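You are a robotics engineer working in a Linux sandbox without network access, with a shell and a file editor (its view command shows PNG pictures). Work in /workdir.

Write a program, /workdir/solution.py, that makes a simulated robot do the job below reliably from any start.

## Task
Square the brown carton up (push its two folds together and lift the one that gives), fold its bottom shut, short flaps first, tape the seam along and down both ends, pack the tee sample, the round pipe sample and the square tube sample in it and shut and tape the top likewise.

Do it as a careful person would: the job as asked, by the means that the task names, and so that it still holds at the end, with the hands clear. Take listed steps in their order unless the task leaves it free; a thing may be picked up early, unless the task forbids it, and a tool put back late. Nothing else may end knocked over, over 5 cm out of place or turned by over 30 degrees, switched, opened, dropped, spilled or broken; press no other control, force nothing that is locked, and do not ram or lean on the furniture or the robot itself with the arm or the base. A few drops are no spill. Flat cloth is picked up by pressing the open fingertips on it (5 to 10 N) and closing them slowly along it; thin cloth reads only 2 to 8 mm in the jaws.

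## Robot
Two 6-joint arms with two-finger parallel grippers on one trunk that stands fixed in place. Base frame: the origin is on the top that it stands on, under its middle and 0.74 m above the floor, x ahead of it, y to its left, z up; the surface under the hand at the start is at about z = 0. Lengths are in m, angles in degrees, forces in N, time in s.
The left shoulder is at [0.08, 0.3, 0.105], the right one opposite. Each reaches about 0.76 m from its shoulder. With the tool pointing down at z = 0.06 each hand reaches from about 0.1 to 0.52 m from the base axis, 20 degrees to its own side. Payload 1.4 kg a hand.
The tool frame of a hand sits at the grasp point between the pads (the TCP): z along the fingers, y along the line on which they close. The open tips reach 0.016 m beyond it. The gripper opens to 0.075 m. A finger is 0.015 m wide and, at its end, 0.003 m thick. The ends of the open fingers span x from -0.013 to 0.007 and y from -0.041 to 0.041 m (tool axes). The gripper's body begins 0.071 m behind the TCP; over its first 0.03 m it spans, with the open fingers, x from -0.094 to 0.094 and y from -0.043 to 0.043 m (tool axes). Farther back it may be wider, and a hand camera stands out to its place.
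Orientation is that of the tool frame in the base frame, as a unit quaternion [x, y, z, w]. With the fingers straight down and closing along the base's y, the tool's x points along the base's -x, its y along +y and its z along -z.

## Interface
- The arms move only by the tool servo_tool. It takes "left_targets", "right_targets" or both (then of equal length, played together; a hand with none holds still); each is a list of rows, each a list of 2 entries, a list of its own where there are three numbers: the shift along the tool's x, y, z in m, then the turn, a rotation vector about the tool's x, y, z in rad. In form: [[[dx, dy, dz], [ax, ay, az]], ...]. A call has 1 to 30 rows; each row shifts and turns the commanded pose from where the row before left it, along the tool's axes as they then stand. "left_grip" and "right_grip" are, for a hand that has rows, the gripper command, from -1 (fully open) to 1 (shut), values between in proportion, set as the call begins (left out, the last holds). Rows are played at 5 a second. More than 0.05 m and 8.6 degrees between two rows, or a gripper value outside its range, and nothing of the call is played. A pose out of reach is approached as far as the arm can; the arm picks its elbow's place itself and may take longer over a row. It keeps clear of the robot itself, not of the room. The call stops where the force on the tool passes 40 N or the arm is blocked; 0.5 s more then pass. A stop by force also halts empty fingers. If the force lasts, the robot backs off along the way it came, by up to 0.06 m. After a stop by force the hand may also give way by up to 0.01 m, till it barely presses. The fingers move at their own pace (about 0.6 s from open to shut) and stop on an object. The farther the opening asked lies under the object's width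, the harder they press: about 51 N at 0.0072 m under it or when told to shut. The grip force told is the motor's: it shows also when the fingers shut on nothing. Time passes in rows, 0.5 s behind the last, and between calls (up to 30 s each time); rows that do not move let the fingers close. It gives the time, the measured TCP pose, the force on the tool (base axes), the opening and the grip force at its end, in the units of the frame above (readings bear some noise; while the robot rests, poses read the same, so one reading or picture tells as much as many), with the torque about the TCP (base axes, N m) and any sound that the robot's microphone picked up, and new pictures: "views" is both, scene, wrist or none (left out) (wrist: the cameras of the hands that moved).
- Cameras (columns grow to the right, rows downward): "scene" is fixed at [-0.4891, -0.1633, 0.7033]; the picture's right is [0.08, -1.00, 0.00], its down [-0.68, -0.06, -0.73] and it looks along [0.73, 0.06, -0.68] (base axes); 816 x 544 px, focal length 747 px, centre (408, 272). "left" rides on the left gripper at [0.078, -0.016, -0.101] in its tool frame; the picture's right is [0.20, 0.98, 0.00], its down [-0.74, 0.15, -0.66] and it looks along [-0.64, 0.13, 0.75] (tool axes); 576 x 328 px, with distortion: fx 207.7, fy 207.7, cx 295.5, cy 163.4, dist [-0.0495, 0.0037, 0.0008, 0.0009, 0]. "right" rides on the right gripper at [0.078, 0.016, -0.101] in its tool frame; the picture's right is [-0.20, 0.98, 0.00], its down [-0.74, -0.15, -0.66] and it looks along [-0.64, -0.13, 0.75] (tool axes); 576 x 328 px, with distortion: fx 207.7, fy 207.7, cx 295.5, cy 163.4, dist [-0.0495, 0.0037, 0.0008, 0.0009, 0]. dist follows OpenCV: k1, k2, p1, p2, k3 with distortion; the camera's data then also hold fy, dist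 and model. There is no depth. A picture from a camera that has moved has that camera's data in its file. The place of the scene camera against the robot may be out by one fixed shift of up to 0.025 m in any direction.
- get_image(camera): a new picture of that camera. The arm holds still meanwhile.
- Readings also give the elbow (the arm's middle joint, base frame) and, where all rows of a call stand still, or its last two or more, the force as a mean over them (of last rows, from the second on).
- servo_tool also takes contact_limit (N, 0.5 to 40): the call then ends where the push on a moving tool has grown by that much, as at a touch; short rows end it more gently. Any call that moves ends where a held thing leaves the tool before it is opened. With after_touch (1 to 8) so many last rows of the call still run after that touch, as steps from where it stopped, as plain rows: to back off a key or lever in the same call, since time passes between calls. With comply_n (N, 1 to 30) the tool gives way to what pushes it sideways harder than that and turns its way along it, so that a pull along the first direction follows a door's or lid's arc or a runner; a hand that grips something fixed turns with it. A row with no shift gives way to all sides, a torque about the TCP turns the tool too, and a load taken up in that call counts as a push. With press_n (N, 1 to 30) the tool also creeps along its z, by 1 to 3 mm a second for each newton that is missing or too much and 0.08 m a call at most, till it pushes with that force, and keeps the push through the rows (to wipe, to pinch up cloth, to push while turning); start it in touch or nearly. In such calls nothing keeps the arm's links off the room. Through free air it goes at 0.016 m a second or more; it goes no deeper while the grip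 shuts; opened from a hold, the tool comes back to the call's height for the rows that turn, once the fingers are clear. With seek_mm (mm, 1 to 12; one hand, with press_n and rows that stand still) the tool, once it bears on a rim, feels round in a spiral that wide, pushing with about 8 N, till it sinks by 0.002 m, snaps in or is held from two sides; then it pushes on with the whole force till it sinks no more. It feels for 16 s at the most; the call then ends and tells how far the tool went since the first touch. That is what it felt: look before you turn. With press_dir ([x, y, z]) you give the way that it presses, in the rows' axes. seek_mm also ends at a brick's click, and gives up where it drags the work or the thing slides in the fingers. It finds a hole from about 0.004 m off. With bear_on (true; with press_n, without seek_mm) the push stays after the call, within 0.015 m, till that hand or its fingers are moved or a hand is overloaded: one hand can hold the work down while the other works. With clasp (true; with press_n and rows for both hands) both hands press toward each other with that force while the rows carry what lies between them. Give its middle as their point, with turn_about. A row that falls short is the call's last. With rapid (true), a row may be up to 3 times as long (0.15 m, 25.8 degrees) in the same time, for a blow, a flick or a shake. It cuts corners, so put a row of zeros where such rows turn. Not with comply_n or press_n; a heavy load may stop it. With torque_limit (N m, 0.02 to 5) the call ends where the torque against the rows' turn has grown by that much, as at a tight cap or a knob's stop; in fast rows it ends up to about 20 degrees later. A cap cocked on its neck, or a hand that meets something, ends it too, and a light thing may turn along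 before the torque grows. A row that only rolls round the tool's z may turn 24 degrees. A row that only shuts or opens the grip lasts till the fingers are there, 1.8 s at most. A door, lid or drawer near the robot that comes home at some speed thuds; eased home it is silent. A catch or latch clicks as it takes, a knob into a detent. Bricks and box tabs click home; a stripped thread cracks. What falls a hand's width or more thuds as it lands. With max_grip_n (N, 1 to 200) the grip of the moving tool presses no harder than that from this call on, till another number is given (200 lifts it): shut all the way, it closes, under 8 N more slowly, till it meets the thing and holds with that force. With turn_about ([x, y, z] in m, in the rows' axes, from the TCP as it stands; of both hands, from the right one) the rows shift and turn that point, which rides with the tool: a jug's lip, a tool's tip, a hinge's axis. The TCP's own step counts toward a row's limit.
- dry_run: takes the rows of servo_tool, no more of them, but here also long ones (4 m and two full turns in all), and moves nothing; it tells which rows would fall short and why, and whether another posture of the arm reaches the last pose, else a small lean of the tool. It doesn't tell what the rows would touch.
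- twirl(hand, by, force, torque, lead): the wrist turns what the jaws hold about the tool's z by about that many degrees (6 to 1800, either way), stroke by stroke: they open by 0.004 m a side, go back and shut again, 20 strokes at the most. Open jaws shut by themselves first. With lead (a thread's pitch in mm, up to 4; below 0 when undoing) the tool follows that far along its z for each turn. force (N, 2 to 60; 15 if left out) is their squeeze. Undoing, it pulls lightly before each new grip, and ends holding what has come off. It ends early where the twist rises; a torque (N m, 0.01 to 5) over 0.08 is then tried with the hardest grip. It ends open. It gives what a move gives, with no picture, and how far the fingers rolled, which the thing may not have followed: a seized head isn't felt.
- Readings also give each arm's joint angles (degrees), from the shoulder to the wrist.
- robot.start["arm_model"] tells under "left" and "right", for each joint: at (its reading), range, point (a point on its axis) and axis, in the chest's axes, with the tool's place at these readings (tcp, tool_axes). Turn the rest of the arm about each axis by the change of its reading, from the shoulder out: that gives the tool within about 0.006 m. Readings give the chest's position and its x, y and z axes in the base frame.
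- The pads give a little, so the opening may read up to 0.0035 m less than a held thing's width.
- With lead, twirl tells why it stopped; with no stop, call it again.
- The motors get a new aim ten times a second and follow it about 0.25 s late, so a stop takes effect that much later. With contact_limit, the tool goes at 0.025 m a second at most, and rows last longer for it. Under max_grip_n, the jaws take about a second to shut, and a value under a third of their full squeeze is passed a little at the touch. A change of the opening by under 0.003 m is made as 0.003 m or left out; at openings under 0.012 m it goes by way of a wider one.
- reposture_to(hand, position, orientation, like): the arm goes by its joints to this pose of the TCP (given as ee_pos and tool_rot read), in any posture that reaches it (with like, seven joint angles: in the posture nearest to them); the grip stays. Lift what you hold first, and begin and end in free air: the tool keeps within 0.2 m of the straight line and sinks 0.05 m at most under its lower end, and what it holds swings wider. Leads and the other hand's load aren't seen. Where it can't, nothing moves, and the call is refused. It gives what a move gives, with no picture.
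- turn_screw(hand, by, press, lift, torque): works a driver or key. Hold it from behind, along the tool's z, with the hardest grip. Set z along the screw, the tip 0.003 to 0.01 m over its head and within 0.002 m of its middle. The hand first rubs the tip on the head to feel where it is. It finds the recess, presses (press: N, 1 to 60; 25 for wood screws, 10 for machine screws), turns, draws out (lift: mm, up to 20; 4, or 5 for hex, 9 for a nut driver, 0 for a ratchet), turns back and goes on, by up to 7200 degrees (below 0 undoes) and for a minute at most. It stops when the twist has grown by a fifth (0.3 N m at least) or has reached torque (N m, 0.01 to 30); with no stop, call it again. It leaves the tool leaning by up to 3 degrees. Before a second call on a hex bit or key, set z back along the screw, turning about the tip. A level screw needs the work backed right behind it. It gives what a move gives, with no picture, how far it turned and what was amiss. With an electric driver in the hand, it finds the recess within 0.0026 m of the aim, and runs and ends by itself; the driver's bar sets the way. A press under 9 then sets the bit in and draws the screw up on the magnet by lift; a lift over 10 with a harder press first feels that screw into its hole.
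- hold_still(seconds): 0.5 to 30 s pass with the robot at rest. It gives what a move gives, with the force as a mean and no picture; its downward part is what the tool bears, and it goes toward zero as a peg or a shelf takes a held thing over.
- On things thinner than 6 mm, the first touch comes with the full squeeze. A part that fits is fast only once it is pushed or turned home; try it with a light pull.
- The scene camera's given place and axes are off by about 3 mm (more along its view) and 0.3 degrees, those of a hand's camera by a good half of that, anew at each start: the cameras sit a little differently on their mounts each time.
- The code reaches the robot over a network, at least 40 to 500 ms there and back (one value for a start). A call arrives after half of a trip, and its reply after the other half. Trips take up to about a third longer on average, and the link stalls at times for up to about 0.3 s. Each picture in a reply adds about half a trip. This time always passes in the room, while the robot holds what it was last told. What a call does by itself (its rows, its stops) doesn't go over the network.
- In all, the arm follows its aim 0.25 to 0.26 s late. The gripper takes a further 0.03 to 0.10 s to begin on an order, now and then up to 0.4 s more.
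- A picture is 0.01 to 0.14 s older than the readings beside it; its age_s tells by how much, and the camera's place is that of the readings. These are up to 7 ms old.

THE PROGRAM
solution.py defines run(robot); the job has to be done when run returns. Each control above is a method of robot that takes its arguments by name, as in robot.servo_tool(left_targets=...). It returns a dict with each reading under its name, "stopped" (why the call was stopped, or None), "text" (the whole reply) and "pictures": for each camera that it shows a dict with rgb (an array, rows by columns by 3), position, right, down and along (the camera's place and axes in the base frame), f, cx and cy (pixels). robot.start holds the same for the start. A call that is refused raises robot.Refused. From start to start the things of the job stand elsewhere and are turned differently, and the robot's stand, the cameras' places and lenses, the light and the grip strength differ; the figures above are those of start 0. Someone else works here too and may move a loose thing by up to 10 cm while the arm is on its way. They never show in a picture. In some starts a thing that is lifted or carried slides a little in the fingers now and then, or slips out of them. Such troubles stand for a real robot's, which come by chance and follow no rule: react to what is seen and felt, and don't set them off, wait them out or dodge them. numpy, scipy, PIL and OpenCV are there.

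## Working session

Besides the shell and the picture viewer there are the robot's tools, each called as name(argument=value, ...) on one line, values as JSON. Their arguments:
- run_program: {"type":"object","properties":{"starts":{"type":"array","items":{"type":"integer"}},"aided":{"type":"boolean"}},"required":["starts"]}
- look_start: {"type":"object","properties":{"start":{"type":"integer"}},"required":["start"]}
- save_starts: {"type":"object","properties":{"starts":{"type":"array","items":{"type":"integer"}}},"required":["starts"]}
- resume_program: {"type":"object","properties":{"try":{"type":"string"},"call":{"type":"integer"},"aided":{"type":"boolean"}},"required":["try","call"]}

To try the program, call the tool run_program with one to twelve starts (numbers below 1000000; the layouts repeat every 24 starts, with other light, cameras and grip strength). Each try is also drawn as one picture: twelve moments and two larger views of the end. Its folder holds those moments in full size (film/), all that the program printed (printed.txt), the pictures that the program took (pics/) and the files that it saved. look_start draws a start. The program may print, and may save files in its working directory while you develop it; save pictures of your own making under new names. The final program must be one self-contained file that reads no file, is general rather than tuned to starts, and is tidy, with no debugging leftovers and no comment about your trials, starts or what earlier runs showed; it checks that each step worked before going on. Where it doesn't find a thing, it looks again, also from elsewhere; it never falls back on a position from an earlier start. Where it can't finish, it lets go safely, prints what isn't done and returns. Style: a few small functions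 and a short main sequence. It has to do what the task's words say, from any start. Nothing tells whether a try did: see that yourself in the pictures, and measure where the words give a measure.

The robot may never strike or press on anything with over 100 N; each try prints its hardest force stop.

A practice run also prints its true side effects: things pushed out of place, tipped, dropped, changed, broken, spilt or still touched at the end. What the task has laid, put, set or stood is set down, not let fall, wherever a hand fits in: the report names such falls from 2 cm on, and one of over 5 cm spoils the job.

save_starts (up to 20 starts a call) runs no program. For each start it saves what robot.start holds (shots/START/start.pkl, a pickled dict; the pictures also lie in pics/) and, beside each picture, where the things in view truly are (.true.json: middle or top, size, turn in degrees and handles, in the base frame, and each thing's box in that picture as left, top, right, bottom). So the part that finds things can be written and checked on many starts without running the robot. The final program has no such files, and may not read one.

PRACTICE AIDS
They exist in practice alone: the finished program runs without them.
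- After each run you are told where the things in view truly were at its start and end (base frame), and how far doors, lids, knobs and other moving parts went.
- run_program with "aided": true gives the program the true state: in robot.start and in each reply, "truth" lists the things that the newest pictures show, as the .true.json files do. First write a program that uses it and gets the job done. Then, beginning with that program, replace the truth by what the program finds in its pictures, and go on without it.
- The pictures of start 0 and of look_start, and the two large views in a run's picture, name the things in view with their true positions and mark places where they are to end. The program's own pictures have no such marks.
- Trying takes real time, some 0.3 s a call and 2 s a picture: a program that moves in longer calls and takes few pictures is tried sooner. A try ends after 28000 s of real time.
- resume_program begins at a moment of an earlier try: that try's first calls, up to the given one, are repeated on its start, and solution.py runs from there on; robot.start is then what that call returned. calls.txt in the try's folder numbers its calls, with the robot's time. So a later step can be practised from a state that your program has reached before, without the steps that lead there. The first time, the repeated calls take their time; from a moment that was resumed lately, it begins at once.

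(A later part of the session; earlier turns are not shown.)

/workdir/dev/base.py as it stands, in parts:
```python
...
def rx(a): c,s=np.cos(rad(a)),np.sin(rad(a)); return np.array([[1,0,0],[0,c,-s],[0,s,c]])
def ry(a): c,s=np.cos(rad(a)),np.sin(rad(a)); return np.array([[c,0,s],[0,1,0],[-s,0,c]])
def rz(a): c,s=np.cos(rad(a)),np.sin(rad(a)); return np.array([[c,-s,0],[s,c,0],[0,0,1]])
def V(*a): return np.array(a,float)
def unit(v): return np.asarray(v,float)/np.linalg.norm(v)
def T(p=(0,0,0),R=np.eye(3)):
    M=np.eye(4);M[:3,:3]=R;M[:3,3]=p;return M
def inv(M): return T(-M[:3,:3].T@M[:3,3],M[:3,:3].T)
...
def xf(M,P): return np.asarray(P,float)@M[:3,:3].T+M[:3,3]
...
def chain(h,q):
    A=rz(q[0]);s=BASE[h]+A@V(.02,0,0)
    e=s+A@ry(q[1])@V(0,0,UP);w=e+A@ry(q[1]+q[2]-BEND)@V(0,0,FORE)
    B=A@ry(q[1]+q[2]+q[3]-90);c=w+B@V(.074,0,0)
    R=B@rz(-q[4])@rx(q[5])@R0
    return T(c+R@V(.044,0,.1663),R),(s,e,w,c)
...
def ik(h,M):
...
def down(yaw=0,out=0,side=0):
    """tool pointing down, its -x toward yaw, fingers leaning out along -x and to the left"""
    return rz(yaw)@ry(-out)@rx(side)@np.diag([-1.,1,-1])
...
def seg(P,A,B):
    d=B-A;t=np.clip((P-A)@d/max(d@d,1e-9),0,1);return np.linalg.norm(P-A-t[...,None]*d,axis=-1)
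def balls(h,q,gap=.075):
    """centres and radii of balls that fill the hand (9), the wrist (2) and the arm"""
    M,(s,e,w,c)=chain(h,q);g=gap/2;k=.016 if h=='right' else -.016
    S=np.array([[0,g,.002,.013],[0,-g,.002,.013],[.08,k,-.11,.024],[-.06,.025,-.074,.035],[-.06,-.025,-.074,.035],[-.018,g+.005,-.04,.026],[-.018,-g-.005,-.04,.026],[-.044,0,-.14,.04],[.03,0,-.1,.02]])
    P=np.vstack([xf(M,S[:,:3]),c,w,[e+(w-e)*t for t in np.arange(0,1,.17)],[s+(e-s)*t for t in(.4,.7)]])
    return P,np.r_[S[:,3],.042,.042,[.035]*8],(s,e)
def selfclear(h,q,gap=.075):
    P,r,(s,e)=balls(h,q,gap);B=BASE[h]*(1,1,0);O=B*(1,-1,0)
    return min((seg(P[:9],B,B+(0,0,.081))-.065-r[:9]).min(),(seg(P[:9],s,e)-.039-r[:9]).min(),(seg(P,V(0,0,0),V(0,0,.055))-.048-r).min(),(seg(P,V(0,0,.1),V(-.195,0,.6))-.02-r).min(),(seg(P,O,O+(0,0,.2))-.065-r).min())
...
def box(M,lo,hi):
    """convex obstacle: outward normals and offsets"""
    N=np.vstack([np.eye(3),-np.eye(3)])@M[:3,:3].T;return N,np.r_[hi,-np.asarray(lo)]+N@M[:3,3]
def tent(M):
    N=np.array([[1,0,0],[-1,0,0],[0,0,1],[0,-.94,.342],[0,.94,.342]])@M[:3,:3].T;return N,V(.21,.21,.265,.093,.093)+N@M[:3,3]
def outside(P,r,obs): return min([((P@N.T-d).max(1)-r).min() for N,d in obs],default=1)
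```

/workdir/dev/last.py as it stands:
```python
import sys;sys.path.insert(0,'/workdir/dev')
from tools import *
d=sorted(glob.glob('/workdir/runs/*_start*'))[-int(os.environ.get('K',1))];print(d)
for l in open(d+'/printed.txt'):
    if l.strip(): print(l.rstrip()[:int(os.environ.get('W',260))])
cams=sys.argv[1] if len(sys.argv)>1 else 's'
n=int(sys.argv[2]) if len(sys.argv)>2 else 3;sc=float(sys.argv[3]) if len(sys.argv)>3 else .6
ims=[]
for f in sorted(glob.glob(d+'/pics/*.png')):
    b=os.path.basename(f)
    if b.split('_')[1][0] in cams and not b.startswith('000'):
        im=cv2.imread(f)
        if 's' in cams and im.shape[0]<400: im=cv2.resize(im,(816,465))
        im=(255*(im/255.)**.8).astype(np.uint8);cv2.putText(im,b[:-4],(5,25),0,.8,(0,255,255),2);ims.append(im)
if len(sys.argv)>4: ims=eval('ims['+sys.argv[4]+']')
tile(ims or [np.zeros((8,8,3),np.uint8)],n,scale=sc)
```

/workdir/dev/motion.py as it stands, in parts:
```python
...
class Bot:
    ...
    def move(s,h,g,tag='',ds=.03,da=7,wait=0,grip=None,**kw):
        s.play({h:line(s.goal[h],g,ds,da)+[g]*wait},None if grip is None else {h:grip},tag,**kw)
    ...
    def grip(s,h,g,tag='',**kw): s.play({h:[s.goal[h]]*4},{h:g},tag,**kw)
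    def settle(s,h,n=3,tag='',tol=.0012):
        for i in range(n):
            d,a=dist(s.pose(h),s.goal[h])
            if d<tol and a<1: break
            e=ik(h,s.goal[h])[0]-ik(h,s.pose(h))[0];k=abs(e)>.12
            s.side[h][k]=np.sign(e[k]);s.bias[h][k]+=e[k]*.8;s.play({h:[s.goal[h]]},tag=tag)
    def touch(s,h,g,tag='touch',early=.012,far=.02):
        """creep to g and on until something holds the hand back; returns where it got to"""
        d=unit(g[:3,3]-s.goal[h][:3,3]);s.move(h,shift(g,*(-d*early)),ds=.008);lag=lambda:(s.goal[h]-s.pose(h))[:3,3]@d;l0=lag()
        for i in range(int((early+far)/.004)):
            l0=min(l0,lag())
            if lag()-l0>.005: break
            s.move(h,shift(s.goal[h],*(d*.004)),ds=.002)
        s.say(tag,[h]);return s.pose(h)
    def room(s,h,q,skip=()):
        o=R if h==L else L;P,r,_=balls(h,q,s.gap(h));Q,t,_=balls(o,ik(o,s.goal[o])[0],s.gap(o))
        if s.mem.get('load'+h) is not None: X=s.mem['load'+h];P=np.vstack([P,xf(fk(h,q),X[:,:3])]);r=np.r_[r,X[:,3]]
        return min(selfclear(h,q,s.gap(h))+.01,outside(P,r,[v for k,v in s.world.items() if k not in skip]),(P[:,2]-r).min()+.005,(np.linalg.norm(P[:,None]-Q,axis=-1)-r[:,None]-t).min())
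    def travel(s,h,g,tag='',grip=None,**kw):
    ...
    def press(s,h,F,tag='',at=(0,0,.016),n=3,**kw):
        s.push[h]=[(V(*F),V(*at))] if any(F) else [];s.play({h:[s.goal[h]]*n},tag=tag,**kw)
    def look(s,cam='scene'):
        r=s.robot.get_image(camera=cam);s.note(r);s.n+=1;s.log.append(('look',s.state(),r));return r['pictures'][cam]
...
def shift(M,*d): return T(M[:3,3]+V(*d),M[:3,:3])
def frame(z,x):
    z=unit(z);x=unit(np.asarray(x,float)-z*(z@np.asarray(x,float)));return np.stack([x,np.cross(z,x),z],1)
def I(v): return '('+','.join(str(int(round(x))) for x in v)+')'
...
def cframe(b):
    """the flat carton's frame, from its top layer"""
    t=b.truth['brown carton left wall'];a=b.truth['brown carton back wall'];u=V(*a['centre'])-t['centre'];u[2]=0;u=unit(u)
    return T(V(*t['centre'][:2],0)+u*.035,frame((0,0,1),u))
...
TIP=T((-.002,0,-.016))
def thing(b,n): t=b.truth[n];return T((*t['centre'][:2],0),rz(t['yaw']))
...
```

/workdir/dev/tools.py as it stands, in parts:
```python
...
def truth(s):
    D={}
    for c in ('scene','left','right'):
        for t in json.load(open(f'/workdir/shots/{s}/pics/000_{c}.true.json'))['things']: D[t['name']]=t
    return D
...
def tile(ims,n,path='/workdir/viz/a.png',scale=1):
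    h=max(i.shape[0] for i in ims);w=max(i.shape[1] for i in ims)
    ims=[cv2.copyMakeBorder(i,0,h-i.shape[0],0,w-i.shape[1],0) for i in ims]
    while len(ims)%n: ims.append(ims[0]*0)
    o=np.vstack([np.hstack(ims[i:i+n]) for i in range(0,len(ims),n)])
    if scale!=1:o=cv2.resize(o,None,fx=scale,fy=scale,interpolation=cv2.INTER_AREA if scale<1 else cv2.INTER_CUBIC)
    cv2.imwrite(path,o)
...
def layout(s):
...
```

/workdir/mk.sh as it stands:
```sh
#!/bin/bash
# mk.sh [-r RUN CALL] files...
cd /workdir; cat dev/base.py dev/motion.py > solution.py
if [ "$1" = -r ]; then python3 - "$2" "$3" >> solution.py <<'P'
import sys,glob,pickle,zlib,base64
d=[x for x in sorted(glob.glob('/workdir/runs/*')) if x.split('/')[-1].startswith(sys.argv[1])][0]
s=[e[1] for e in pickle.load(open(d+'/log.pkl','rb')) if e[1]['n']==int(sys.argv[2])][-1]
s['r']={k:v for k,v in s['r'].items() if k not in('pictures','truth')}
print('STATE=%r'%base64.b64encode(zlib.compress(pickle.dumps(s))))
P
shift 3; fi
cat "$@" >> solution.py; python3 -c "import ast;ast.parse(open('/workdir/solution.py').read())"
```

View /workdir/viz/a.png

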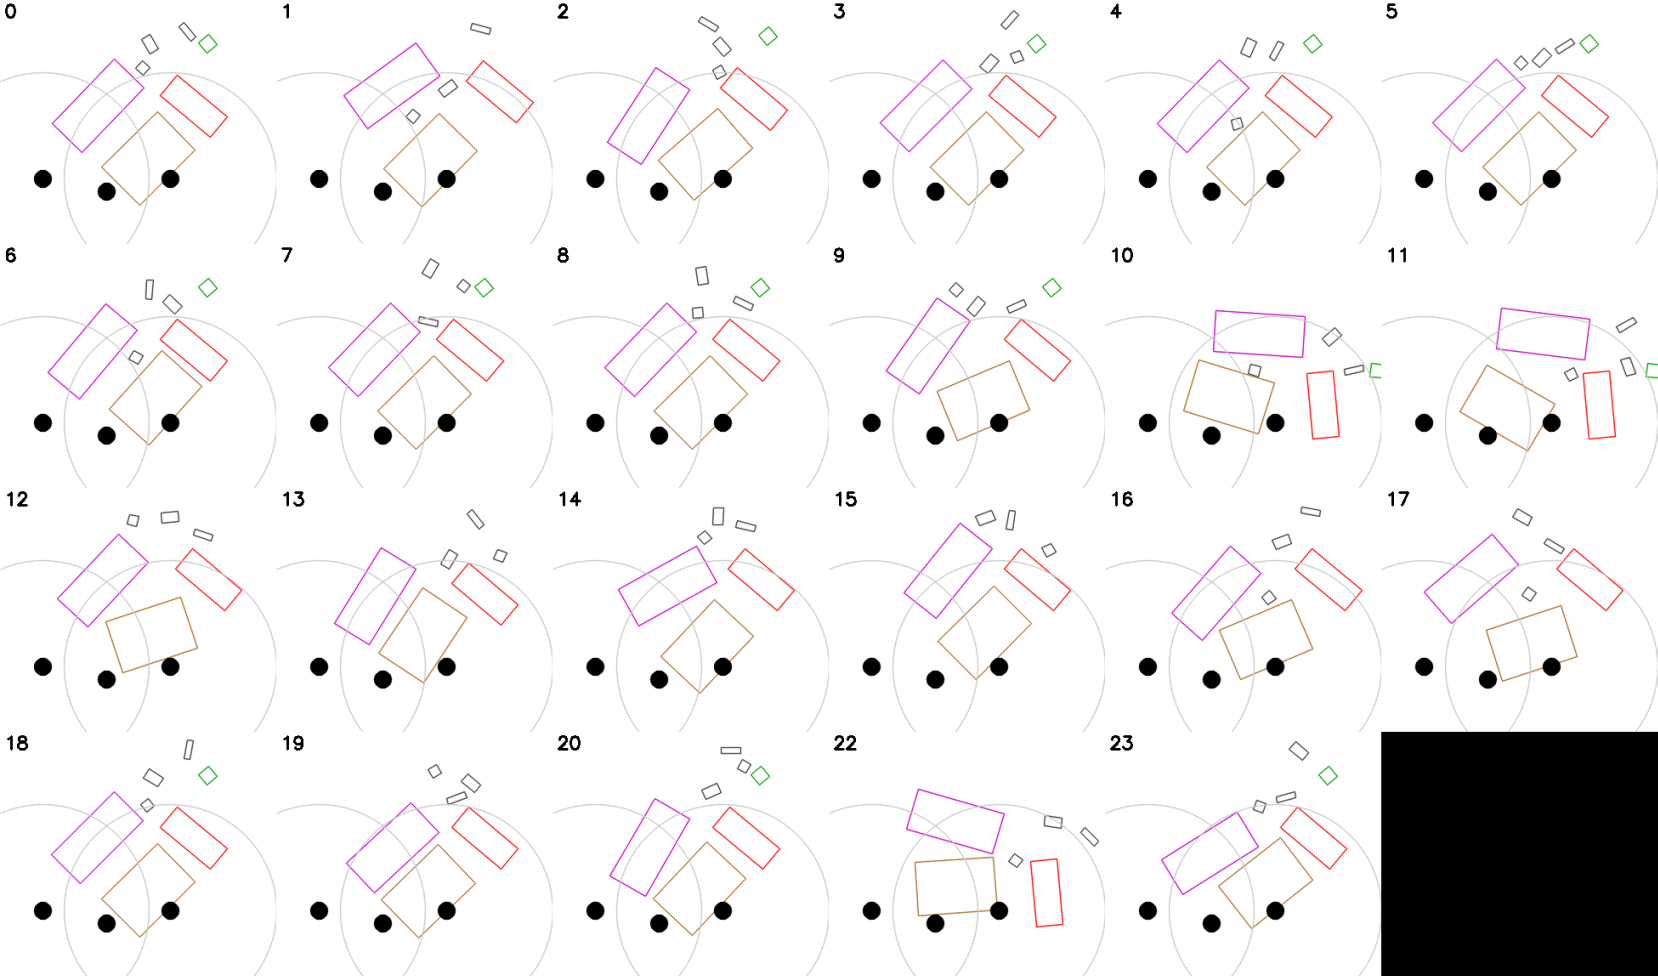

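```bash
cd /workdir; cat > dev/gunplan.py <<'E'
exec(open('dev/tools.py').read())
ROLLER=V(.141,-.050,.029)
NAT=T(ROLLER,rz(-5))            # native gun frame in bbox frame: origin at roller, -x along handle
GB=np.array([[0,0,0,.028],[-.05,.025,0,.03],[-.108,.051,0,.058],[-.18,.013,0,.02],[-.22,.013,0,.02],[-.26,.013,0,.02],[-.285,.013,0,.02]])
def grasp(beta,flip,x=-.20):
    """tool in the native gun frame; beta>0: fingers lean toward the nose; flip: camera toward the handle's end"""
    return T((x,.014,-.004),ry(-beta)@down(0 if flip else 180))
def gun_at(x,z,g):
    """native gun frame in the seam frame (x travel, z up)"""
    return T((x,0,z),ry(-g)@np.array([[-1,0,0],[0,0,1],[0,1,0.]]))
def keys(g0=88,g1=40,g2=85):
    a=.1265
    return [(-a-.02,-.045,g0),(-a,-.045,g0),(-a,.0125,g0),(-.04,.0125,g0-10),(.03,.0125,g0-15),(a,.0125,g1),(a,-.05,g1),(a,-.05,g2),(a+.03,-.05,g2)]
def score(S,G,obs,H,ks,v=0):
    out=[]
    for h in H:
        for x,z,g in ks:
            N=S@T((0,0,h))@gun_at(x,z,g);q,m=ik('right',N@G)
            P,r,_=balls('right',q,.022);c=selfclear('right',q,.022);Q=xf(N,GB[:,:3])
            o=min(outside(P,r,obs),outside(Q,GB[:,3],obs));(s,e,w,cc)=chain('right',q)[1]
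            own=min((seg(Q,s,e)-.04-GB[:,3]).min(),(seg(Q,e,w)-.035-GB[:,3]).min(),(seg(Q,V(.06,-.3,0),V(.06,-.3,.12))-.06-GB[:,3]).min(),(seg(Q,V(0,0,.1),V(-.195,0,.6))-.02-GB[:,3]).min(),(P[:,2]-r).min())
            out.append((m/400,c+.01,o,own))
            if v: print(h,x,z,g,q.round(0),round(m),np.round(out[-1][1:],3))
    S0=box(S,(-.114,-.079,0),(.114,.079,.25))
    k=outside(np.array([[.06,-.3,.1],[0,0,.05]]),V(.075,.05),[S0])
    k2=outside(xf(S,[(a,b,.01) for a in(-.114,0,.114) for b in(-.079,.079)]),0,obs)
    return min(np.min(out),k,k2+.005)
if __name__=='__main__':
    from scipy.optimize import minimize
    obs=[tent(layout(0)['leaf'][0])];rng=np.random.default_rng(0);res=[]
    for flip in(0,1):
      for beta in((-30,0,25,45) if flip==0 else (-45,-25,0,30)):
        G=grasp(beta,flip);f=lambda p:-score(T((p[0],p[1],0),rz(p[2]*300)),G,obs,(.183,.108),keys())+max(0,np.hypot(p[0]-.06,p[1]-.3)-.68)
        c=sorted([(f(p),tuple(p)) for p in rng.uniform((.15,-.35,-.6),(.5,.1,.6),(250,3))])[:2]
        for _,p in c:
            r=minimize(f,p,method='Nelder-Mead',options=dict(maxfev=120,initial_simplex=np.vstack([p,p+np.eye(3)*.04])));print(flip,beta,round(-r.fun,3),r.x[:2].round(3),round(r.x[2]*300),flush=True)
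E
time python3 dev/gunplan.py
```

```text
0 -30 -0.029 [ 0.445 -0.26 ] 99
0 -30 -0.031 [ 0.429 -0.273] 94
0 0 0.065 [ 0.354 -0.313] 102
0 0 0.065 [ 0.354 -0.313] 102
0 25 0.047 [ 0.376 -0.302] 107
0 25 0.047 [ 0.376 -0.302] 107
0 45 -0.09 [ 0.387 -0.284] 104
0 45 -0.09 [0.143 0.017] 177
1 -45 -0.098 [ 0.536 -0.004] 83
1 -45 -0.098 [ 0.537 -0.007] 82
1 -25 -0.083 [ 0.521 -0.069] 66
1 -25 -0.075 [0.38  0.094] 88
1 0 -0.15 [ 0.157 -0.019] 109
1 0 -0.15 [ 0.172 -0.141] 168
1 30 -0.083 [0.192 0.027] -151
1 30 -0.084 [0.281 0.037] -169
real	0m33.346s
user	0m31.959s
sys	0m0.082s
```

```bash
cd /workdir; cat > dev/t.py <<'E'
__name__='x';exec(open('dev/gunplan.py').read())
obs=[tent(layout(0)['leaf'][0])];gun=box(layout(0)['gun'][0],(-.154,-.063,0),(.154,.063,.058))
for beta in(0,20):
  G=grasp(beta,0);print(beta)
  for x in np.arange(.40,.14,-.03):
    row=''
    for y in np.arange(.05,-.36,-.04):
        best=max((score(T((x,y,0),rz(a)),G,obs,(.183,.108),keys()[1::2]+keys()[-2:-1]),a) for a in range(70,190,12))
        S=T((x,y,0),rz(best[1]));c=outside(xf(S,[(a,b,.01) for a in(-.114,0,.114) for b in(-.079,0,.079)]),0,[gun])
        row+=(f'{best[0]*1000:4.0f}/{best[1]:3d}'+('g' if c<.01 else ' ')) if best[0]>-.02 else '    .    '
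    print(f'{x:.2f}',row,flush=True)
  print('    ',''.join(f'{y:8.2f} ' for y in np.arange(.05,-.36,-.04)))
E
time python3 dev/t.py
```

```text
0
0.40     .        .        .        .        .     -18/166    4/166g  27/142g  43/130g  51/118g  64/106g
0.37     .        .        .        .        .      -8/142   19/142g  35/130g  43/118g  56/106g  69/ 94g
0.34     .        .        .        .        .       1/142   28/142g  47/130g  52/118g  59/106g  59/ 94g
0.31     .        .        .        .      -7/142   20/142   35/142   45/118g  40/106g  41/106g  44/ 94g
0.28     .        .        .     -14/130   -6/118   21/118   27/106   28/130   25/106g  24/ 94g  27/ 94g
0.25     .        .        .     -13/118    1/118   17/106   15/106   13/106   10/106g   8/ 94g  12/ 82g
0.22     .     -15/118  -18/142   -2/118   10/178    7/166    4/106   -0/106     .        .      -3/ 70g
0.19     .      -7/118  -12/118    3/178   13/178    4/166     .        .        .        .        .    
0.16     .        .      -3/106   -7/178   -0/178   -1/166     .        .        .        .        .    
         0.05     0.01    -0.03    -0.07    -0.11    -0.15    -0.19    -0.23    -0.27    -0.31    -0.35 
20
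0.40     .        .        .        .        .        .       3/154g  27/142g  43/130g  51/118g  71/118g
0.37     .        .        .        .        .      -8/142   19/142g  46/142g  53/130g  52/118g  54/118g
0.34     .        .        .        .        .       1/142   28/142g  41/130g  38/118g  38/118g  40/106g
0.31     .        .        .        .      -7/130   18/130   32/142   31/130g  29/118g  25/106g  30/ 94g
0.28     .        .        .     -14/130   13/130    7/166    5/142     .        .        .        .    
0.25     .        .        .     -20/130   -9/178  -11/154     .        .        .        .        .    
0.22     .        .        .     -17/178  -11/166     .        .        .        .        .        .    
0.19     .        .        .       3/178     .        .        .        .        .        .        .    
0.16     .        .     -10/154   -7/178     .        .        .        .        .        .        .    
         0.05     0.01    -0.03    -0.07    -0.11    -0.15    -0.19    -0.23    -0.27    -0.31    -0.35 
real	0m9.340s
user	0m9.461s
sys	0m0.039s
```

```bash
cd /workdir
cat > dev/gun.py <<'E'
P0=V(0,0,.016)
NAT=T((.141,-.050,.029),rz(-5))
GB=np.array([[0,0,0,.028],[-.05,.025,0,.03],[-.108,.051,0,.058],[-.18,.013,0,.02],[-.22,.013,0,.02],[-.26,.013,0,.02],[-.285,.013,0,.02]])
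GRASP=T((-.205,.014,-.006),down(180));GI=inv(GRASP)
WEIGHT=(V(0,0,4.5),xf(GI,(-.12,.03,0)))
def gun_at(x,z,g): return T((x,0,z),ry(-g)@np.array([[-1,0,0],[0,0,1],[0,1,0.]]))
def gun_truth(b): t=b.truth['red tape gun'];return I(V(*t['centre'])*1000),t['yaw'],t['tilt']
def take_gun(b):
    M=thing(b,'red tape gun')@NAT@GRASP;b.mem['gunhome']=M
    b.travel(R,shift(M,0,0,.08),'over gun',grip=-.6);b.settle(R);b.move(R,M,'at gun',ds=.015);b.settle(R);b.grip(R,1,'grip')
    b.world.pop('gun');b.mem['loadright']=np.c_[xf(GI,GB[:,:3]),GB[:,3]];b.push[R]=[WEIGHT]
    b.move(R,shift(M,0,0,.08),'lift',ds=.015);print(gun_truth(b))
E
cat > dev/p14.py <<'E'
def job(b):
    C=cframe(b);S=C@T((.15,.03,.013),rz(180));take_gun(b)
    at=lambda x,z,g:S@gun_at(x,z+.0125,g)@GRASP
    K=C@T((-.07,.03,.01),ry(-35)@down(90))@TIP
    b.travel(L,shift(K,0,0,.04),grip=1);b.goal[L]=b.touch(L,K);b.press(L,(0,0,-14),'hold')
    b.travel(R,at(-.08,.06,60),'pre',views='both');b.settle(R,tag='s');print(gun_truth(b),I((at(-.08,.06,60)@GI@inv(NAT)@V(0,0,.029,1))[:3]*1000))
    b.goal[R]=b.touch(R,at(-.08,0,60),early=.024,far=.03);M=b.goal[R];t=S[:3,0];print(gun_truth(b))
    b.push[R]=[WEIGHT,(V(0,0,-6),GI[:3,3])];b.move(R,M,'press',wait=4,views='both')
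    for i in range(6): b.move(R,shift(M,*(t*.02*(i+1))),f'go{i}',ds=.005,views='both' if i in(2,5) else 'none');print(gun_truth(b),b.r['right_moment'])
    b.look('left');M=b.goal[R]
    b.push[R]=[WEIGHT]
    for i in range(4): b.move(R,shift(M,*(t*.01*(i+1)+V(0,0,.012*(i+1)))),f'up{i}',ds=.005,views='both' if i in(3,) else 'none');print(gun_truth(b),b.r['right_moment'])
    b.look('left');print(b.r['text'][:1500]);print([t['name'] for t in b.r['truth']])
E
./mk.sh -r 021 17 dev/gun.py dev/p14.py; python3 dev/mock.py 12 | tail -12 | cut -c1-150
```

```text
('(471,-480,29)', 50.0, 0) [0.11, -0.09, -0.01]
('(471,-480,29)', 50.0, 0) [0.11, -0.09, -0.01]
('(471,-480,29)', 50.0, 0) [0.11, -0.09, -0.01]
('(471,-480,29)', 50.0, 0) [0.11, -0.09, -0.01]
('(471,-480,29)', 50.0, 0) [0.11, -0.09, -0.01]
('(471,-480,29)', 50.0, 0) [0.11, -0.09, -0.01]
('(471,-480,29)', 50.0, 0) [0.11, -0.09, -0.01]
('(471,-480,29)', 50.0, 0) [0.11, -0.09, -0.01]
('(471,-480,29)', 50.0, 0) [0.11, -0.09, -0.01]
('(471,-480,29)', 50.0, 0) [0.11, -0.09, -0.01]
['tee sample', 'brown carton inside', 'round pipe sample', 'square tube sample', 'brown carton back top flap', 'brown carton back wall', 'red tape gun
END call 67
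```

resume_program(try="021_start12", call=17, aided=true)

```text
start 12: the program ran to its end; ended at 78 s after 36 calls; force stops 0; side effects: lab carton left is still touched; lab carton left top is still touched; lab tape gun is still touched; picture: runs/028_start12/film.png
truly, at the start (base frame, m): tee sample middle [0.763, -0.298, 0.018], turned 95.0 degrees; brown carton inside top [0.145, -0.155, 0.079], turned -72.0 degrees; round pipe sample middle [0.749, -0.124, 0.019], turned 77.0 degrees; square tube sample middle [0.68, -0.454, 0.015], turned -110.0 degrees; brown carton back top flap middle [0.318, -0.257, 0.011], turned to 0.0 degrees (shut 90.0, open 0.0); brown carton back wall middle [0.233, -0.284, 0.011], turned to 178.0 degrees (shut 90.0, open 0.0); red tape gun middle [0.471, -0.48, 0.029], turned 50.0 degrees; leaflet middle [0.466, 0.017, 0.133], turned -43.0 degrees; brown carton front top flap middle [0.273, -0.114, 0.002], turned to 0.0 degrees (shut 90.0, open 0.0); brown carton back bottom flap middle [0.149, -0.311, 0.011], turned to 0.0 degrees (shut 90.0, open 0.0); brown carton left top flap middle [0.258, -0.082, 0.008], turned to 0.0 degrees (shut 90.0, open 0.0); brown carton left wall middle [0.177, -0.108, 0.008], turned to 2.0 degrees (shut 90.0, open 0.0); brown carton front bottom flap middle [0.103, -0.168, 0.002], turned to 0.0 degrees (shut 90.0, open 0.0); brown carton left bottom flap middle [0.096, -0.133, 0.008], turned to 0.0 degrees (shut 90.0, open 0.0)
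truly, at the end (base frame, m): brown carton middle [0.206, -0.109, 0.002], turned -62.0 degrees; tee sample middle [0.763, -0.298, 0.018], turned 95.0 degrees; round pipe sample middle [0.749, -0.124, 0.019], turned 77.0 degrees; square tube sample middle [0.68, -0.454, 0.015], turned -110.0 degrees; brown carton left wall middle [0.189, -0.078, 0.008], turned to 2.0 degrees (shut 90.0, open 0.0); brown carton left top flap middle [0.264, -0.038, 0.008], turned to 0.1 degrees (shut 90.0, open 0.0); red tape gun middle [0.243, -0.118, 0.224], turned -70.0 degrees; brown carton front top flap middle [0.284, -0.067, 0.002], turned to 0.1 degrees (shut 90.0, open 0.0); brown carton left bottom flap middle [0.114, -0.119, 0.008], turned to 0.0 degrees (shut 90.0, open 0.0); brown carton front bottom flap middle [0.127, -0.151, 0.002], turned to 0.0 degrees (shut 90.0, open 0.0); brown carton back wall middle [0.277, -0.241, 0.011], turned to 178.0 degrees (shut 90.0, open 0.0); brown carton back top flap middle [0.355, -0.199, 0.011], turned to 0.0 degrees (shut 90.0, open 0.0); leaflet middle [0.464, 0.011, 0.133], turned -42.0 degrees; brown carton back bottom flap middle [0.198, -0.283, 0.011], turned to 0.0 degrees (shut 90.0, open 0.0)
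truly, parts that move: brown carton back top flap turns from 90 (shut) to 0 (open) degrees: 0 at the start, 0 to 0 on the way, 0 at the end; brown carton back wall turns from 90 (shut) to 0 (open) degrees: 178 at the start, 178 to 178 on the way, 178 at the end; brown carton front top flap turns from 90 (shut) to 0 (open) degrees: 0 at the start, 0 to 0.1 on the way, 0.1 at the end; brown carton back bottom flap turns from 90 (shut) to 0 (open) degrees: 0 at the start, 0 to 0 on the way, 0 at the end; brown carton left top flap turns from 90 (shut) to 0 (open) degrees: 0 at the start, 0 to 0.1 on the way, 0.1 at the end; brown carton left wall turns from 90 (shut) to 0 (open) degrees: 2 at the start, 2 to 2 on the way, 2 at the end; brown carton front bottom flap turns from 90 (shut) to 0 (open) degrees: 0 at the start, 0 to 0 on the way, 0 at the end; brown carton left bottom flap turns from 90 (shut) to 0 (open) degrees: 0 at the start, 0 to 0 on the way, 0 at the end
```

```bash
cd /workdir; python3 dev/last.py sl 3 .7 | cut -c1-600
```

```text
/workdir/runs/028_start12
#18 over gun t31 |r p(444,-541,107) e(-1,-1,4) a(-1,-1,1) F(-11,8,-5) g60 W2.0 B0/?/0/0 T0/?/0/0
#22 at gun t36 |r p(438,-538,24) e(-7,1,1) a(1,2,-1) F(4,-2,7) g60 W2.0 B0/?/0/0 T0/?/0/0
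#26 grip t40 |r p(454,-543,23) e(9,-4,0) a(-1,-2,0) F(-11,6,1) g22 W2.0 B0/?/0/0 T0/?/0/0
#27 lift t41 |r p(460,-546,104) e(15,-6,1) a(-2,-4,0) F(-10,8,-7) g22 W2.0 B0/?/0/0 T0/?/0/0
('(482,-486,107)', 47.0, 2)
#32 touch t47 |l p(197,-23,30) e(2,-3,7) a(-1,-1,0) F(-2,0,7) g0 W2.0 B0/?/0/0 T0/?/0/0
#33 hold t49 |l p(194,-21,26) e(-4,2,-4) a(0,1,-1) F(-1,-2,16) g0 W2.0 B0/?/0/0 T0/?/0/0
#34 pre t55 |r p(302,-211,272) e(-1,0,2) a(1,0,0) F(0,-2,2) g22 W2.0 B0/?/0/0 T0/?/0/0
#35 s t56 |r p(304,-210,271) e(2,0,1) a(-1,-1,0) F(0,-5,0) g22 W2.0 B0/?/0/0 T0/?/0/0
#36 s t57 |r p(302,-211,276) e(-1,-1,6) a(0,-1,0) F(1,3,-6) g22 W2.0 B0/?/0/0 T0/?/0/0
#37 s t58 |r p(304,-210,270) e(1,1,0) a(0,0,0) F(0,3,-6) g22 W2.0 B0/?/0/0 T0/?/0/0
('(318,-256,215)', -73.0, 84) (321,-258,230)
#40 touch t62 |r p(302,-210,227) e(-1,1,1) a(0,0,0) F(0,2,2) g22 W2.0 B0/?/0/0 T0/?/0/0
('(317,-256,173)', -73.0, 84)
#41 press t63 |r p(302,-209,223) e(0,1,-5) a(0,1,0) F(0,2,5) g22 W2.0 B0/?/0/0 T0/?/0/0
#42 go0 t65 |r p(293,-191,222) e(0,1,-6) a(0,1,0) F(3,-2,4) g22 W2.0 B0/?/0/0 T0/?/0/0
('(307,-240,172)', -73.0, 84) [-0.13, -0.29, 0.11]
#43 go1 t66 |r p(284,-174,220) e(1,0,-8) a(0,2,0) F(1,-5,3) g22 W2.0 B0/?/0/0 T0/?/0/0
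('(299,-225,172)', -74.0, 84) [-0.29, -0.06, 0.12]
#44 go2 t68 |r p(274,-156,218) e(1,0,-10) a(0,2,0) F(2,-4,4) g22 W2.0 B0/?/0/0 T0/?/0/0
('(290,-209,171)', -74.0, 84) [-0.25, -0.06, 0.1]
#45 go3 t69 |r p(265,-140,215) e(1,0,-12) a(-1,2,-1) F(3,-4,1) g22 W2.0 B0/?/0/0 T0/?/0/0
('(280,-193,171)', -74.0, 84) [-0.3, -0.01, 0.07]
#46 go4 t71 |r p(256,-123,214) e(1,-1,-14) a(-2,2,-1) F(2,-4,-3) g22 W2.0 B0/?/0/0 T0/?/0/0
('(272,-177,170)', -74.0, 84) [-0.38, -0.08, 0.06]
#47 go5 t72 |r p(246,-105,213) e(1,-1,-14) a(-2,1,-1) F(3,-4,-3) g22 W2.0 B0/?/0/0 T0/?/?/0
('(263,-159,169)', -73.0, 84) [-0.31, -0.07, 0.1]
#49 up0 t74 |r p(241,-93,230) e(1,2,-10) a(-1,1,1) F(3,-3,-10) g22 W2.0 B0/?/0/0 T0/?/0/0 C(206,-109,2)y-62t0
('(258,-145,184)', -71.0, 85) [0.3, 0.06, 0.1]
#50 up1 t75 |r p(236,-84,243) e(0,3,-9) a(0,1,1) F(4,-4,-10) g22 W2.0 B0/?/0/0 T0/?/0/0 C(206,-109,2)y-62t0
('(253,-135,197)', -70.0, 85) [0.45, 0.03, 0.12]
#51 up2 t77 |r p(231,-75,256) e(0,3,-8) a(0,1,0) F(4,-4,-9) g22 W2.0 B0/?/0/0 T0/?/0/0 C(206,-109,2)y-62t0
('(248,-126,210)', -70.0, 86) [0.45, 0.1, 0.1]
#52 up3 t78 |r p(227,-67,268) e(1,2,-7) a(0,1,0) F(2,-3,-10) g22 W2.0 B0/?/0/0 T0/?/0/0 C(206,-109,2)y-62t0
('(243,-118,223)', -69.0, 86) [0.41, 0.05, 0.04]
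time: 78.1
left_ee_pos: [0.1938, -0.0207, 0.0263]
left_tool_rot: [-0.227, 0.923, -0.303, 0.069]
left_wrist_force: [-0.3, -0.2, 16.1]
left_moment: [0.08, -0.03, 0.06]
left_finger_gap: 0.0
left_gripper_force: 41.9
left_joint angles: [58.8, -4.1, 0.0, 143.9, 4.1, 87.3, 87.4]
left_elbow: [0.0601, 0.299, 0.368]
right_ee_pos: [0.2267, -0.0666, 0.2682]
right_tool_rot: [-0.345, 0.622, -0.001, 0.703]
right_wrist_force: [2.2, -3.4, -9.9]
right_moment: [0.41, 0.05, 0.04]
right_finger_gap: 0.0218
right_gripper_force: 56.5
right_joint angles: [86.3, -41.2, 0.0, 143.5, -11.2, 147.3, -28.1]
right_elbow: [0.05, -0.4529, 0.3039]
right joints allow a turn about the tool's z of: [140.0, -80.0]
chest position: [0.0001, 0.0001, 0.105]
chest axes: [[1.0, 0.0, 0.0001], [0.0, 1.0, 0.0], [-0.0001, 0.0, 1.0]]
['brown carton', 'tee sample', 'round pipe sample', 'square tube sample', 'brown carton left wall', 'brown carton left top flap', 'red tape gun', 'brown carton front top flap', 'brown carton left bottom flap', 'brown carton front bottom flap', 'brown carton ba
END call 53
```

View /workdir/viz/a.png

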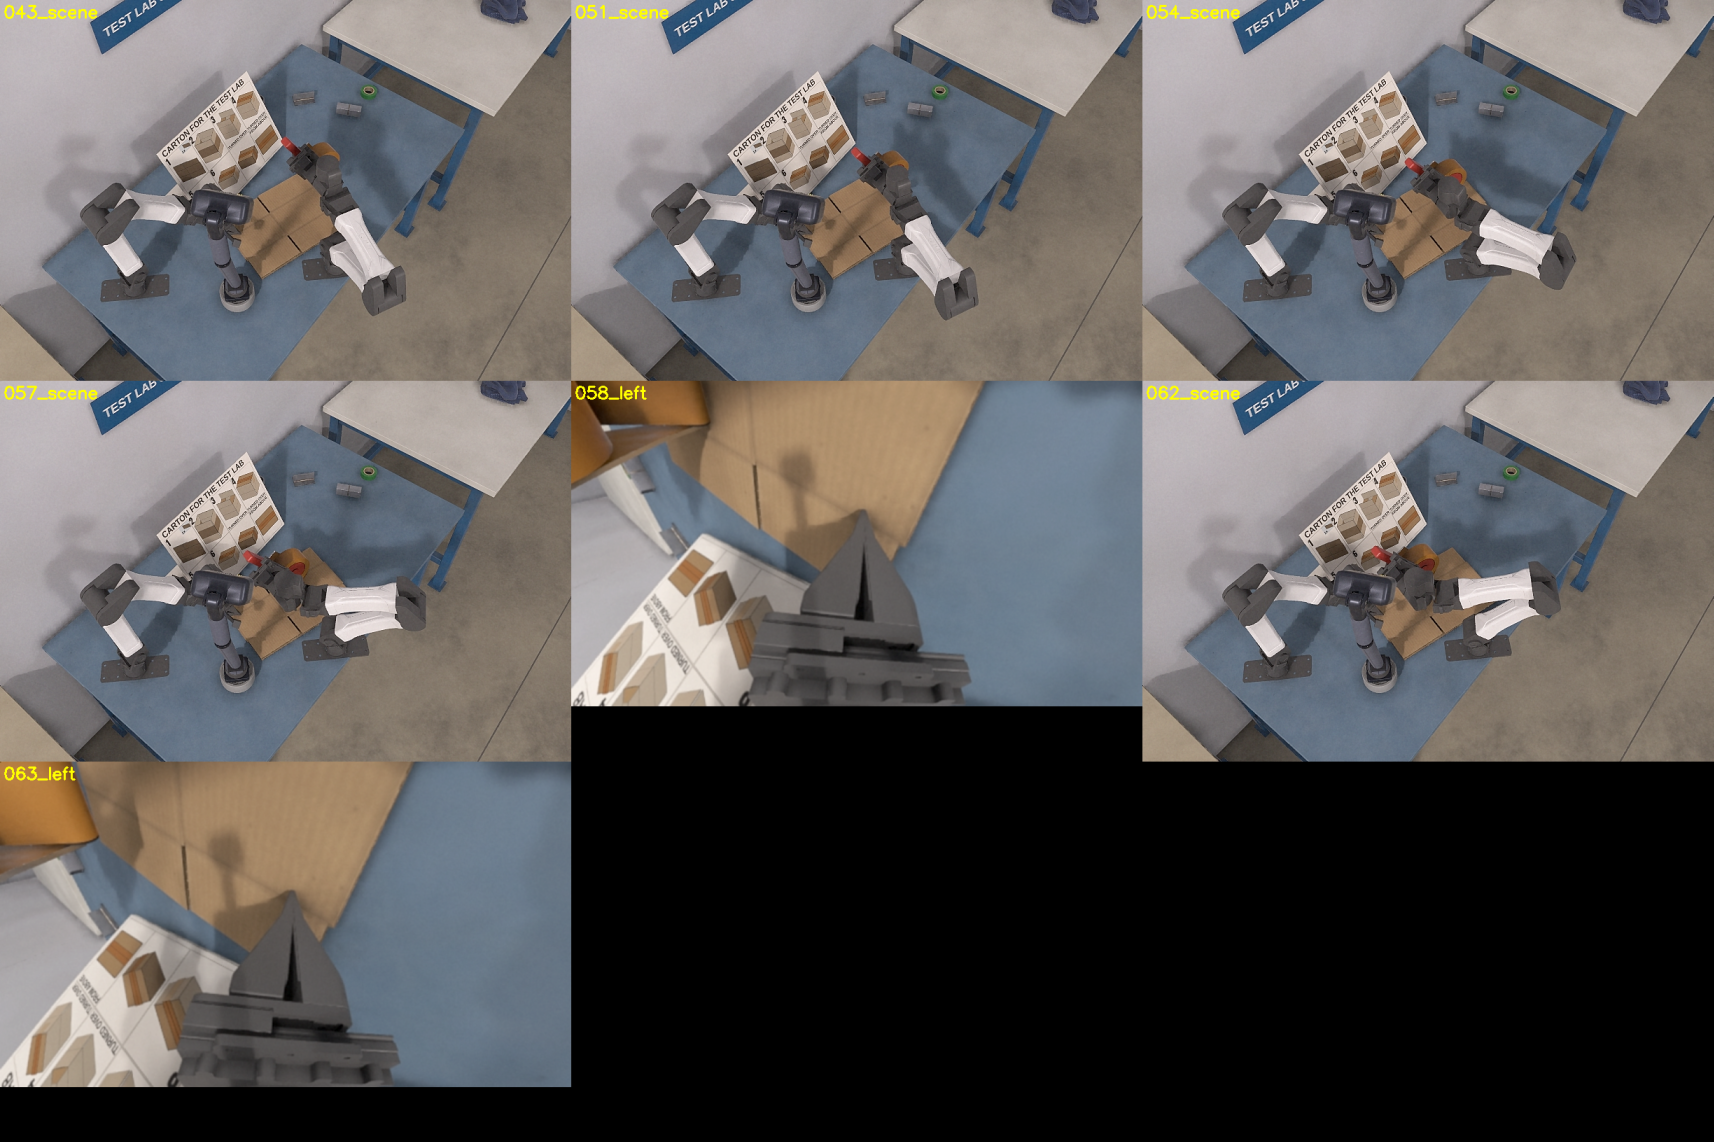

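```bash
cd /workdir; cat > dev/t.py <<'E'
exec(open('dev/tools.py').read())
d='runs/028_start12/pics/'
ims=[cv2.resize(cv2.imread(d+f)[150:400,280:600],None,fx=2.5,fy=2.5,interpolation=cv2.INTER_CUBIC) for f in('057_scene.png','062_scene.png')]
ims+=[cv2.resize(cv2.imread(d+f),None,fx=1.38,fy=1.38) for f in('058_left.png','062_right.png')]
tile(ims,2)
E
python3 dev/t.py
```

```text
(no output)
```

View /workdir/viz/a.png

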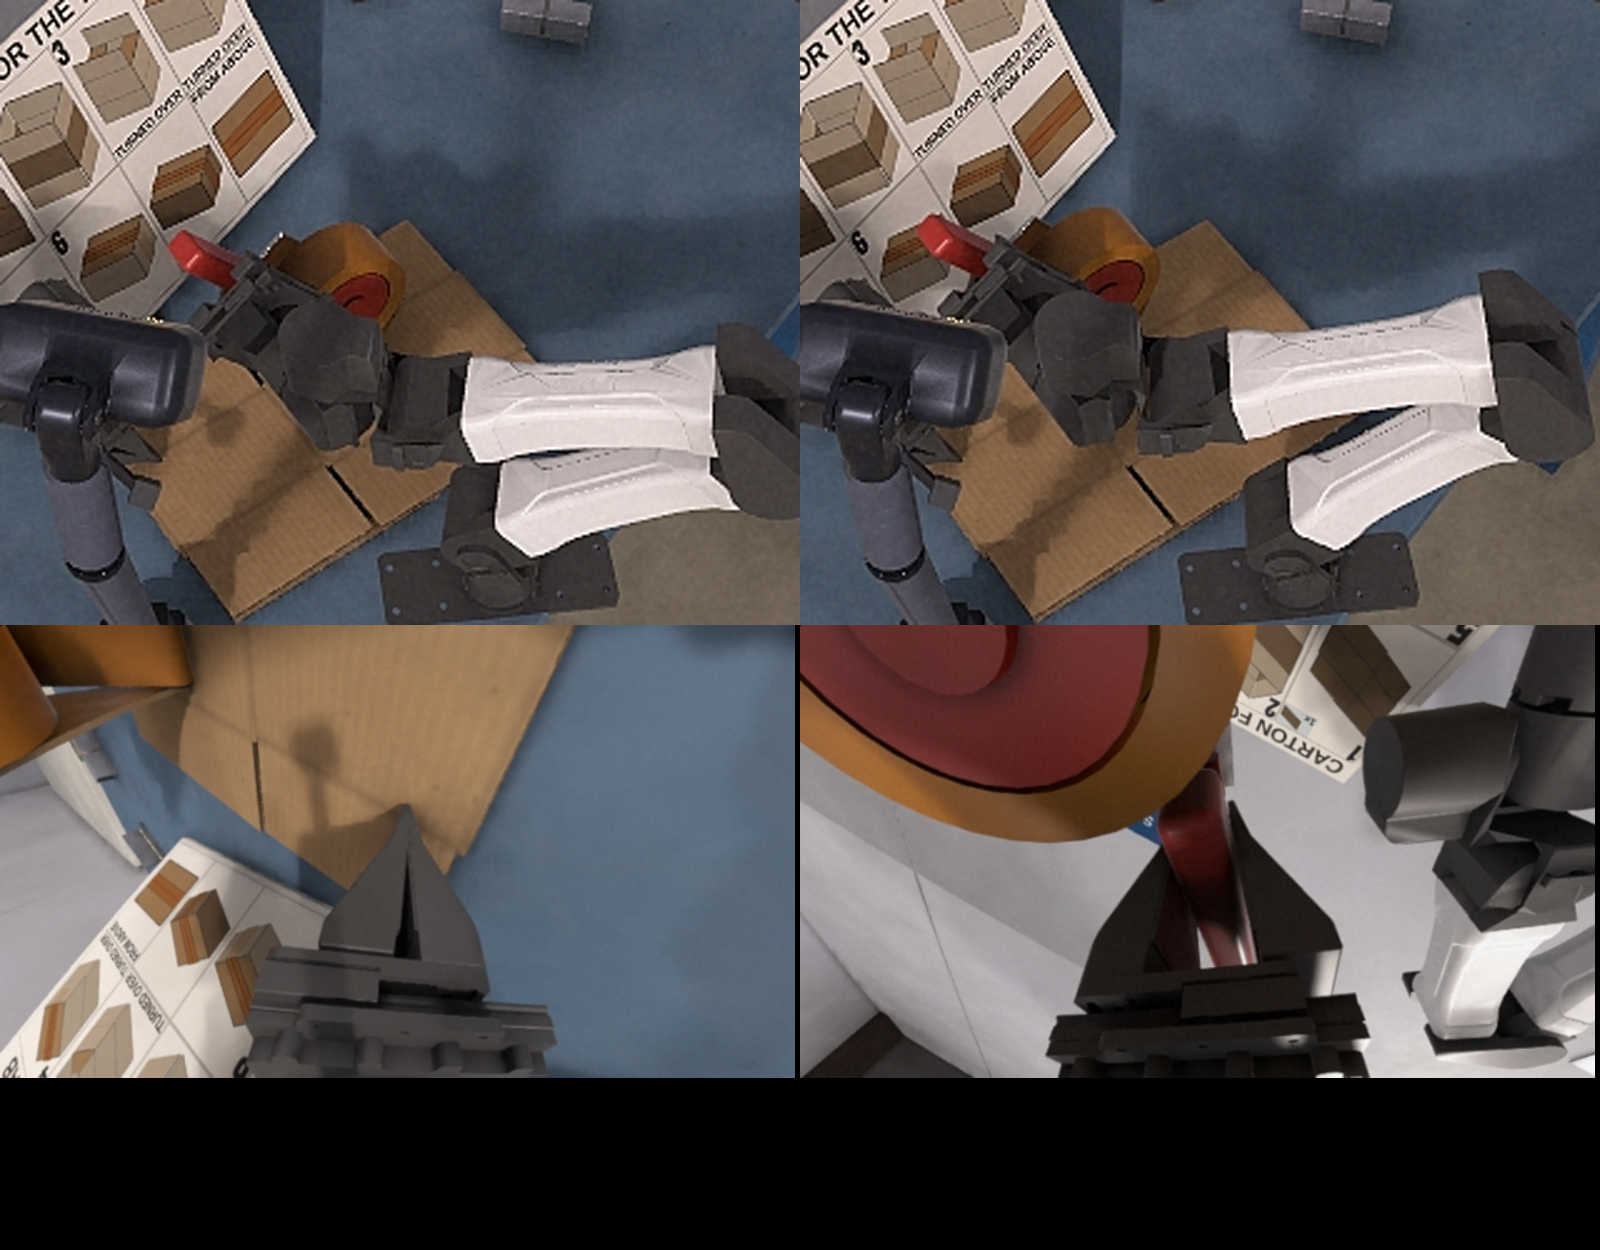

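```bash
cd /workdir; cat >> dev/motion.py <<'E'
CAM={h:T((.078,k*.016,-.101),frame((-.64,-k*.13,.75),(-k*.20,.98,0))) for h,k in((L,-1),(R,1))}
def view(b,h,eye,target,up=-12):
    """best reachable tool pose whose camera stands at eye and has target in the part of the picture that the fingers leave free"""
    best=None
    for roll in range(0,360,15):
        z=unit(V(*target)-eye);M=T(eye,frame(z,np.cross(z,(0,0,1)))@rz(roll)@rx(up))@inv(CAM[h]);q,m=ik(h,M)
        k=min(m/300,b.room(h,q)) if m>0 else m
        if best is None or k>best[0]: best=(k,M)
    return best[1]
E
cat > dev/p14.py <<'E'
def job(b):
    C=cframe(b);S=C@T((.15,.03,.013),rz(180));t=S[:3,0];b.bias[R]*=0
    at=lambda x,z,g,k=6:S@T((0,0,z+.0125),rx(-k))@gun_at(x,0,g)@GRASP
    b.push[L]=[];b.move(L,shift(b.goal[L],0,0,.05));b.travel(L,view(b,L,xf(C,(-.01,-.06,.09)),xf(C,(.2,.03,.02))),'eye')
    for g,x in((60,-.08),(30,-.09),(100,-.06)):
        b.move(R,at(x,.05,g),'pre');print(gun_truth(b))
        b.goal[R]=b.touch(R,at(x,0,g),early=.024,far=.03);M=b.goal[R];print(gun_truth(b))
        b.push[R]=[WEIGHT,(V(0,0,-15),GI[:3,3])];b.move(R,M,'press',wait=6);print(gun_truth(b));b.look('left')
        b.move(R,shift(M,*(t*.04)),'go',ds=.004);print(gun_truth(b),b.r['right_moment']);M=b.goal[R]
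        b.push[R]=[WEIGHT];b.move(R,shift(M,*(t*.01+V(0,0,.05))),'up',ds=.005);print(gun_truth(b),b.r['right_moment']);b.look('left')
E
./mk.sh -r 028 37 dev/gun.py dev/p14.py; python3 dev/mock.py 12 | grep -v "^(" | cut -c1-150
```

```text
ABORT out of reach right -0.1 [ 13. -88. 173.  -1. -16. -28.]
END call 53
```

```bash
cd /workdir; sed -i 's/((60,-.08),(30,-.09),(100,-.06))/((60,-.08),(40,-.09),(100,-.06))/; s/T((.15,.03,.013)/T((.15,.045,.013)/' dev/p14.py; ./mk.sh -r 028 37 dev/gun.py dev/p14.py; python3 dev/mock.py 12 | grep -v "^(" | cut -c1-150
```

```text
ABORT out of reach right -0.3 [ 54. -71. 175. -21.  25. -53.]
END call 62
```

resume_program(try="028_start12", call=37, aided=true)

```text
start 12: the program ran to its end; ended at 80 s after 15 calls; force stops 0; side effects: lab tape gun is still touched; picture: runs/029_start12/film.png
truly, at the start (base frame, m): tee sample middle [0.763, -0.298, 0.018], turned 95.0 degrees; brown carton inside top [0.145, -0.155, 0.079], turned -72.0 degrees; round pipe sample middle [0.749, -0.124, 0.019], turned 77.0 degrees; square tube sample middle [0.68, -0.454, 0.015], turned -110.0 degrees; brown carton back top flap middle [0.318, -0.257, 0.011], turned to 0.0 degrees (shut 90.0, open 0.0); brown carton back wall middle [0.233, -0.284, 0.011], turned to 178.0 degrees (shut 90.0, open 0.0); red tape gun middle [0.471, -0.48, 0.029], turned 50.0 degrees; leaflet middle [0.466, 0.017, 0.133], turned -43.0 degrees; brown carton front top flap middle [0.273, -0.114, 0.002], turned to 0.0 degrees (shut 90.0, open 0.0); brown carton back bottom flap middle [0.149, -0.311, 0.011], turned to 0.0 degrees (shut 90.0, open 0.0); brown carton left top flap middle [0.258, -0.082, 0.008], turned to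 0.0 degrees (shut 90.0, open 0.0); brown carton left wall middle [0.177, -0.108, 0.008], turned to 2.0 degrees (shut 90.0, open 0.0); brown carton front bottom flap middle [0.103, -0.168, 0.002], turned to 0.0 degrees (shut 90.0, open 0.0); brown carton left bottom flap middle [0.096, -0.133, 0.008], turned to 0.0 degrees (shut 90.0, open 0.0)
truly, at the end (base frame, m): tee sample middle [0.763, -0.298, 0.018], turned 95.0 degrees; brown carton inside top [0.162, -0.123, 0.079], turned -61.0 degrees; round pipe sample middle [0.749, -0.124, 0.019], turned 77.0 degrees; square tube sample middle [0.68, -0.454, 0.015], turned -110.0 degrees; brown carton back wall middle [0.274, -0.232, 0.011], turned to 178.0 degrees (shut 90.0, open 0.0); red tape gun middle [0.302, -0.229, 0.194], turned -64.0 degrees; brown carton back top flap middle [0.352, -0.189, 0.011], turned to 0.0 degrees (shut 90.0, open 0.0); brown carton back bottom flap middle [0.196, -0.276, 0.011], turned to 0.0 degrees (shut 90.0, open 0.0); brown carton front top flap middle [0.279, -0.058, 0.002], turned to 0.1 degrees (shut 90.0, open 0.0); brown carton left wall middle [0.184, -0.071, 0.008], turned to 2.0 degrees (shut 90.0, open 0.0); brown carton front bottom flap middle [0.124, -0.144, 0.002], turned to 0.0 degrees (shut 90.0, open 0.0); brown carton left top flap middle [0.259, -0.029, 0.008], turned to 0.1 degrees (shut 90.0, open 0.0); brown carton left bottom flap middle [0.11, -0.112, 0.008], turned to 0.0 degrees (shut 90.0, open 0.0); leaflet middle [0.464, 0.011, 0.133], turned -42.0 degrees
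truly, parts that move: brown carton back top flap turns from 90 (shut) to 0 (open) degrees: 0 at the start, 0 to 0 on the way, 0 at the end; brown carton back wall turns from 90 (shut) to 0 (open) degrees: 178 at the start, 178 to 178 on the way, 178 at the end; brown carton front top flap turns from 90 (shut) to 0 (open) degrees: 0 at the start, 0 to 0.1 on the way, 0.1 at the end; brown carton back bottom flap turns from 90 (shut) to 0 (open) degrees: 0 at the start, 0 to 0 on the way, 0 at the end; brown carton left top flap turns from 90 (shut) to 0 (open) degrees: 0 at the start, 0 to 0.1 on the way, 0.1 at the end; brown carton left wall turns from 90 (shut) to 0 (open) degrees: 2 at the start, 2 to 2 on the way, 2 at the end; brown carton front bottom flap turns from 90 (shut) to 0 (open) degrees: 0 at the start, 0 to 0 on the way, 0 at the end; brown carton left bottom flap turns from 90 (shut) to 0 (open) degrees: 0 at the start, 0 to 0 on the way, 0 at the end
```

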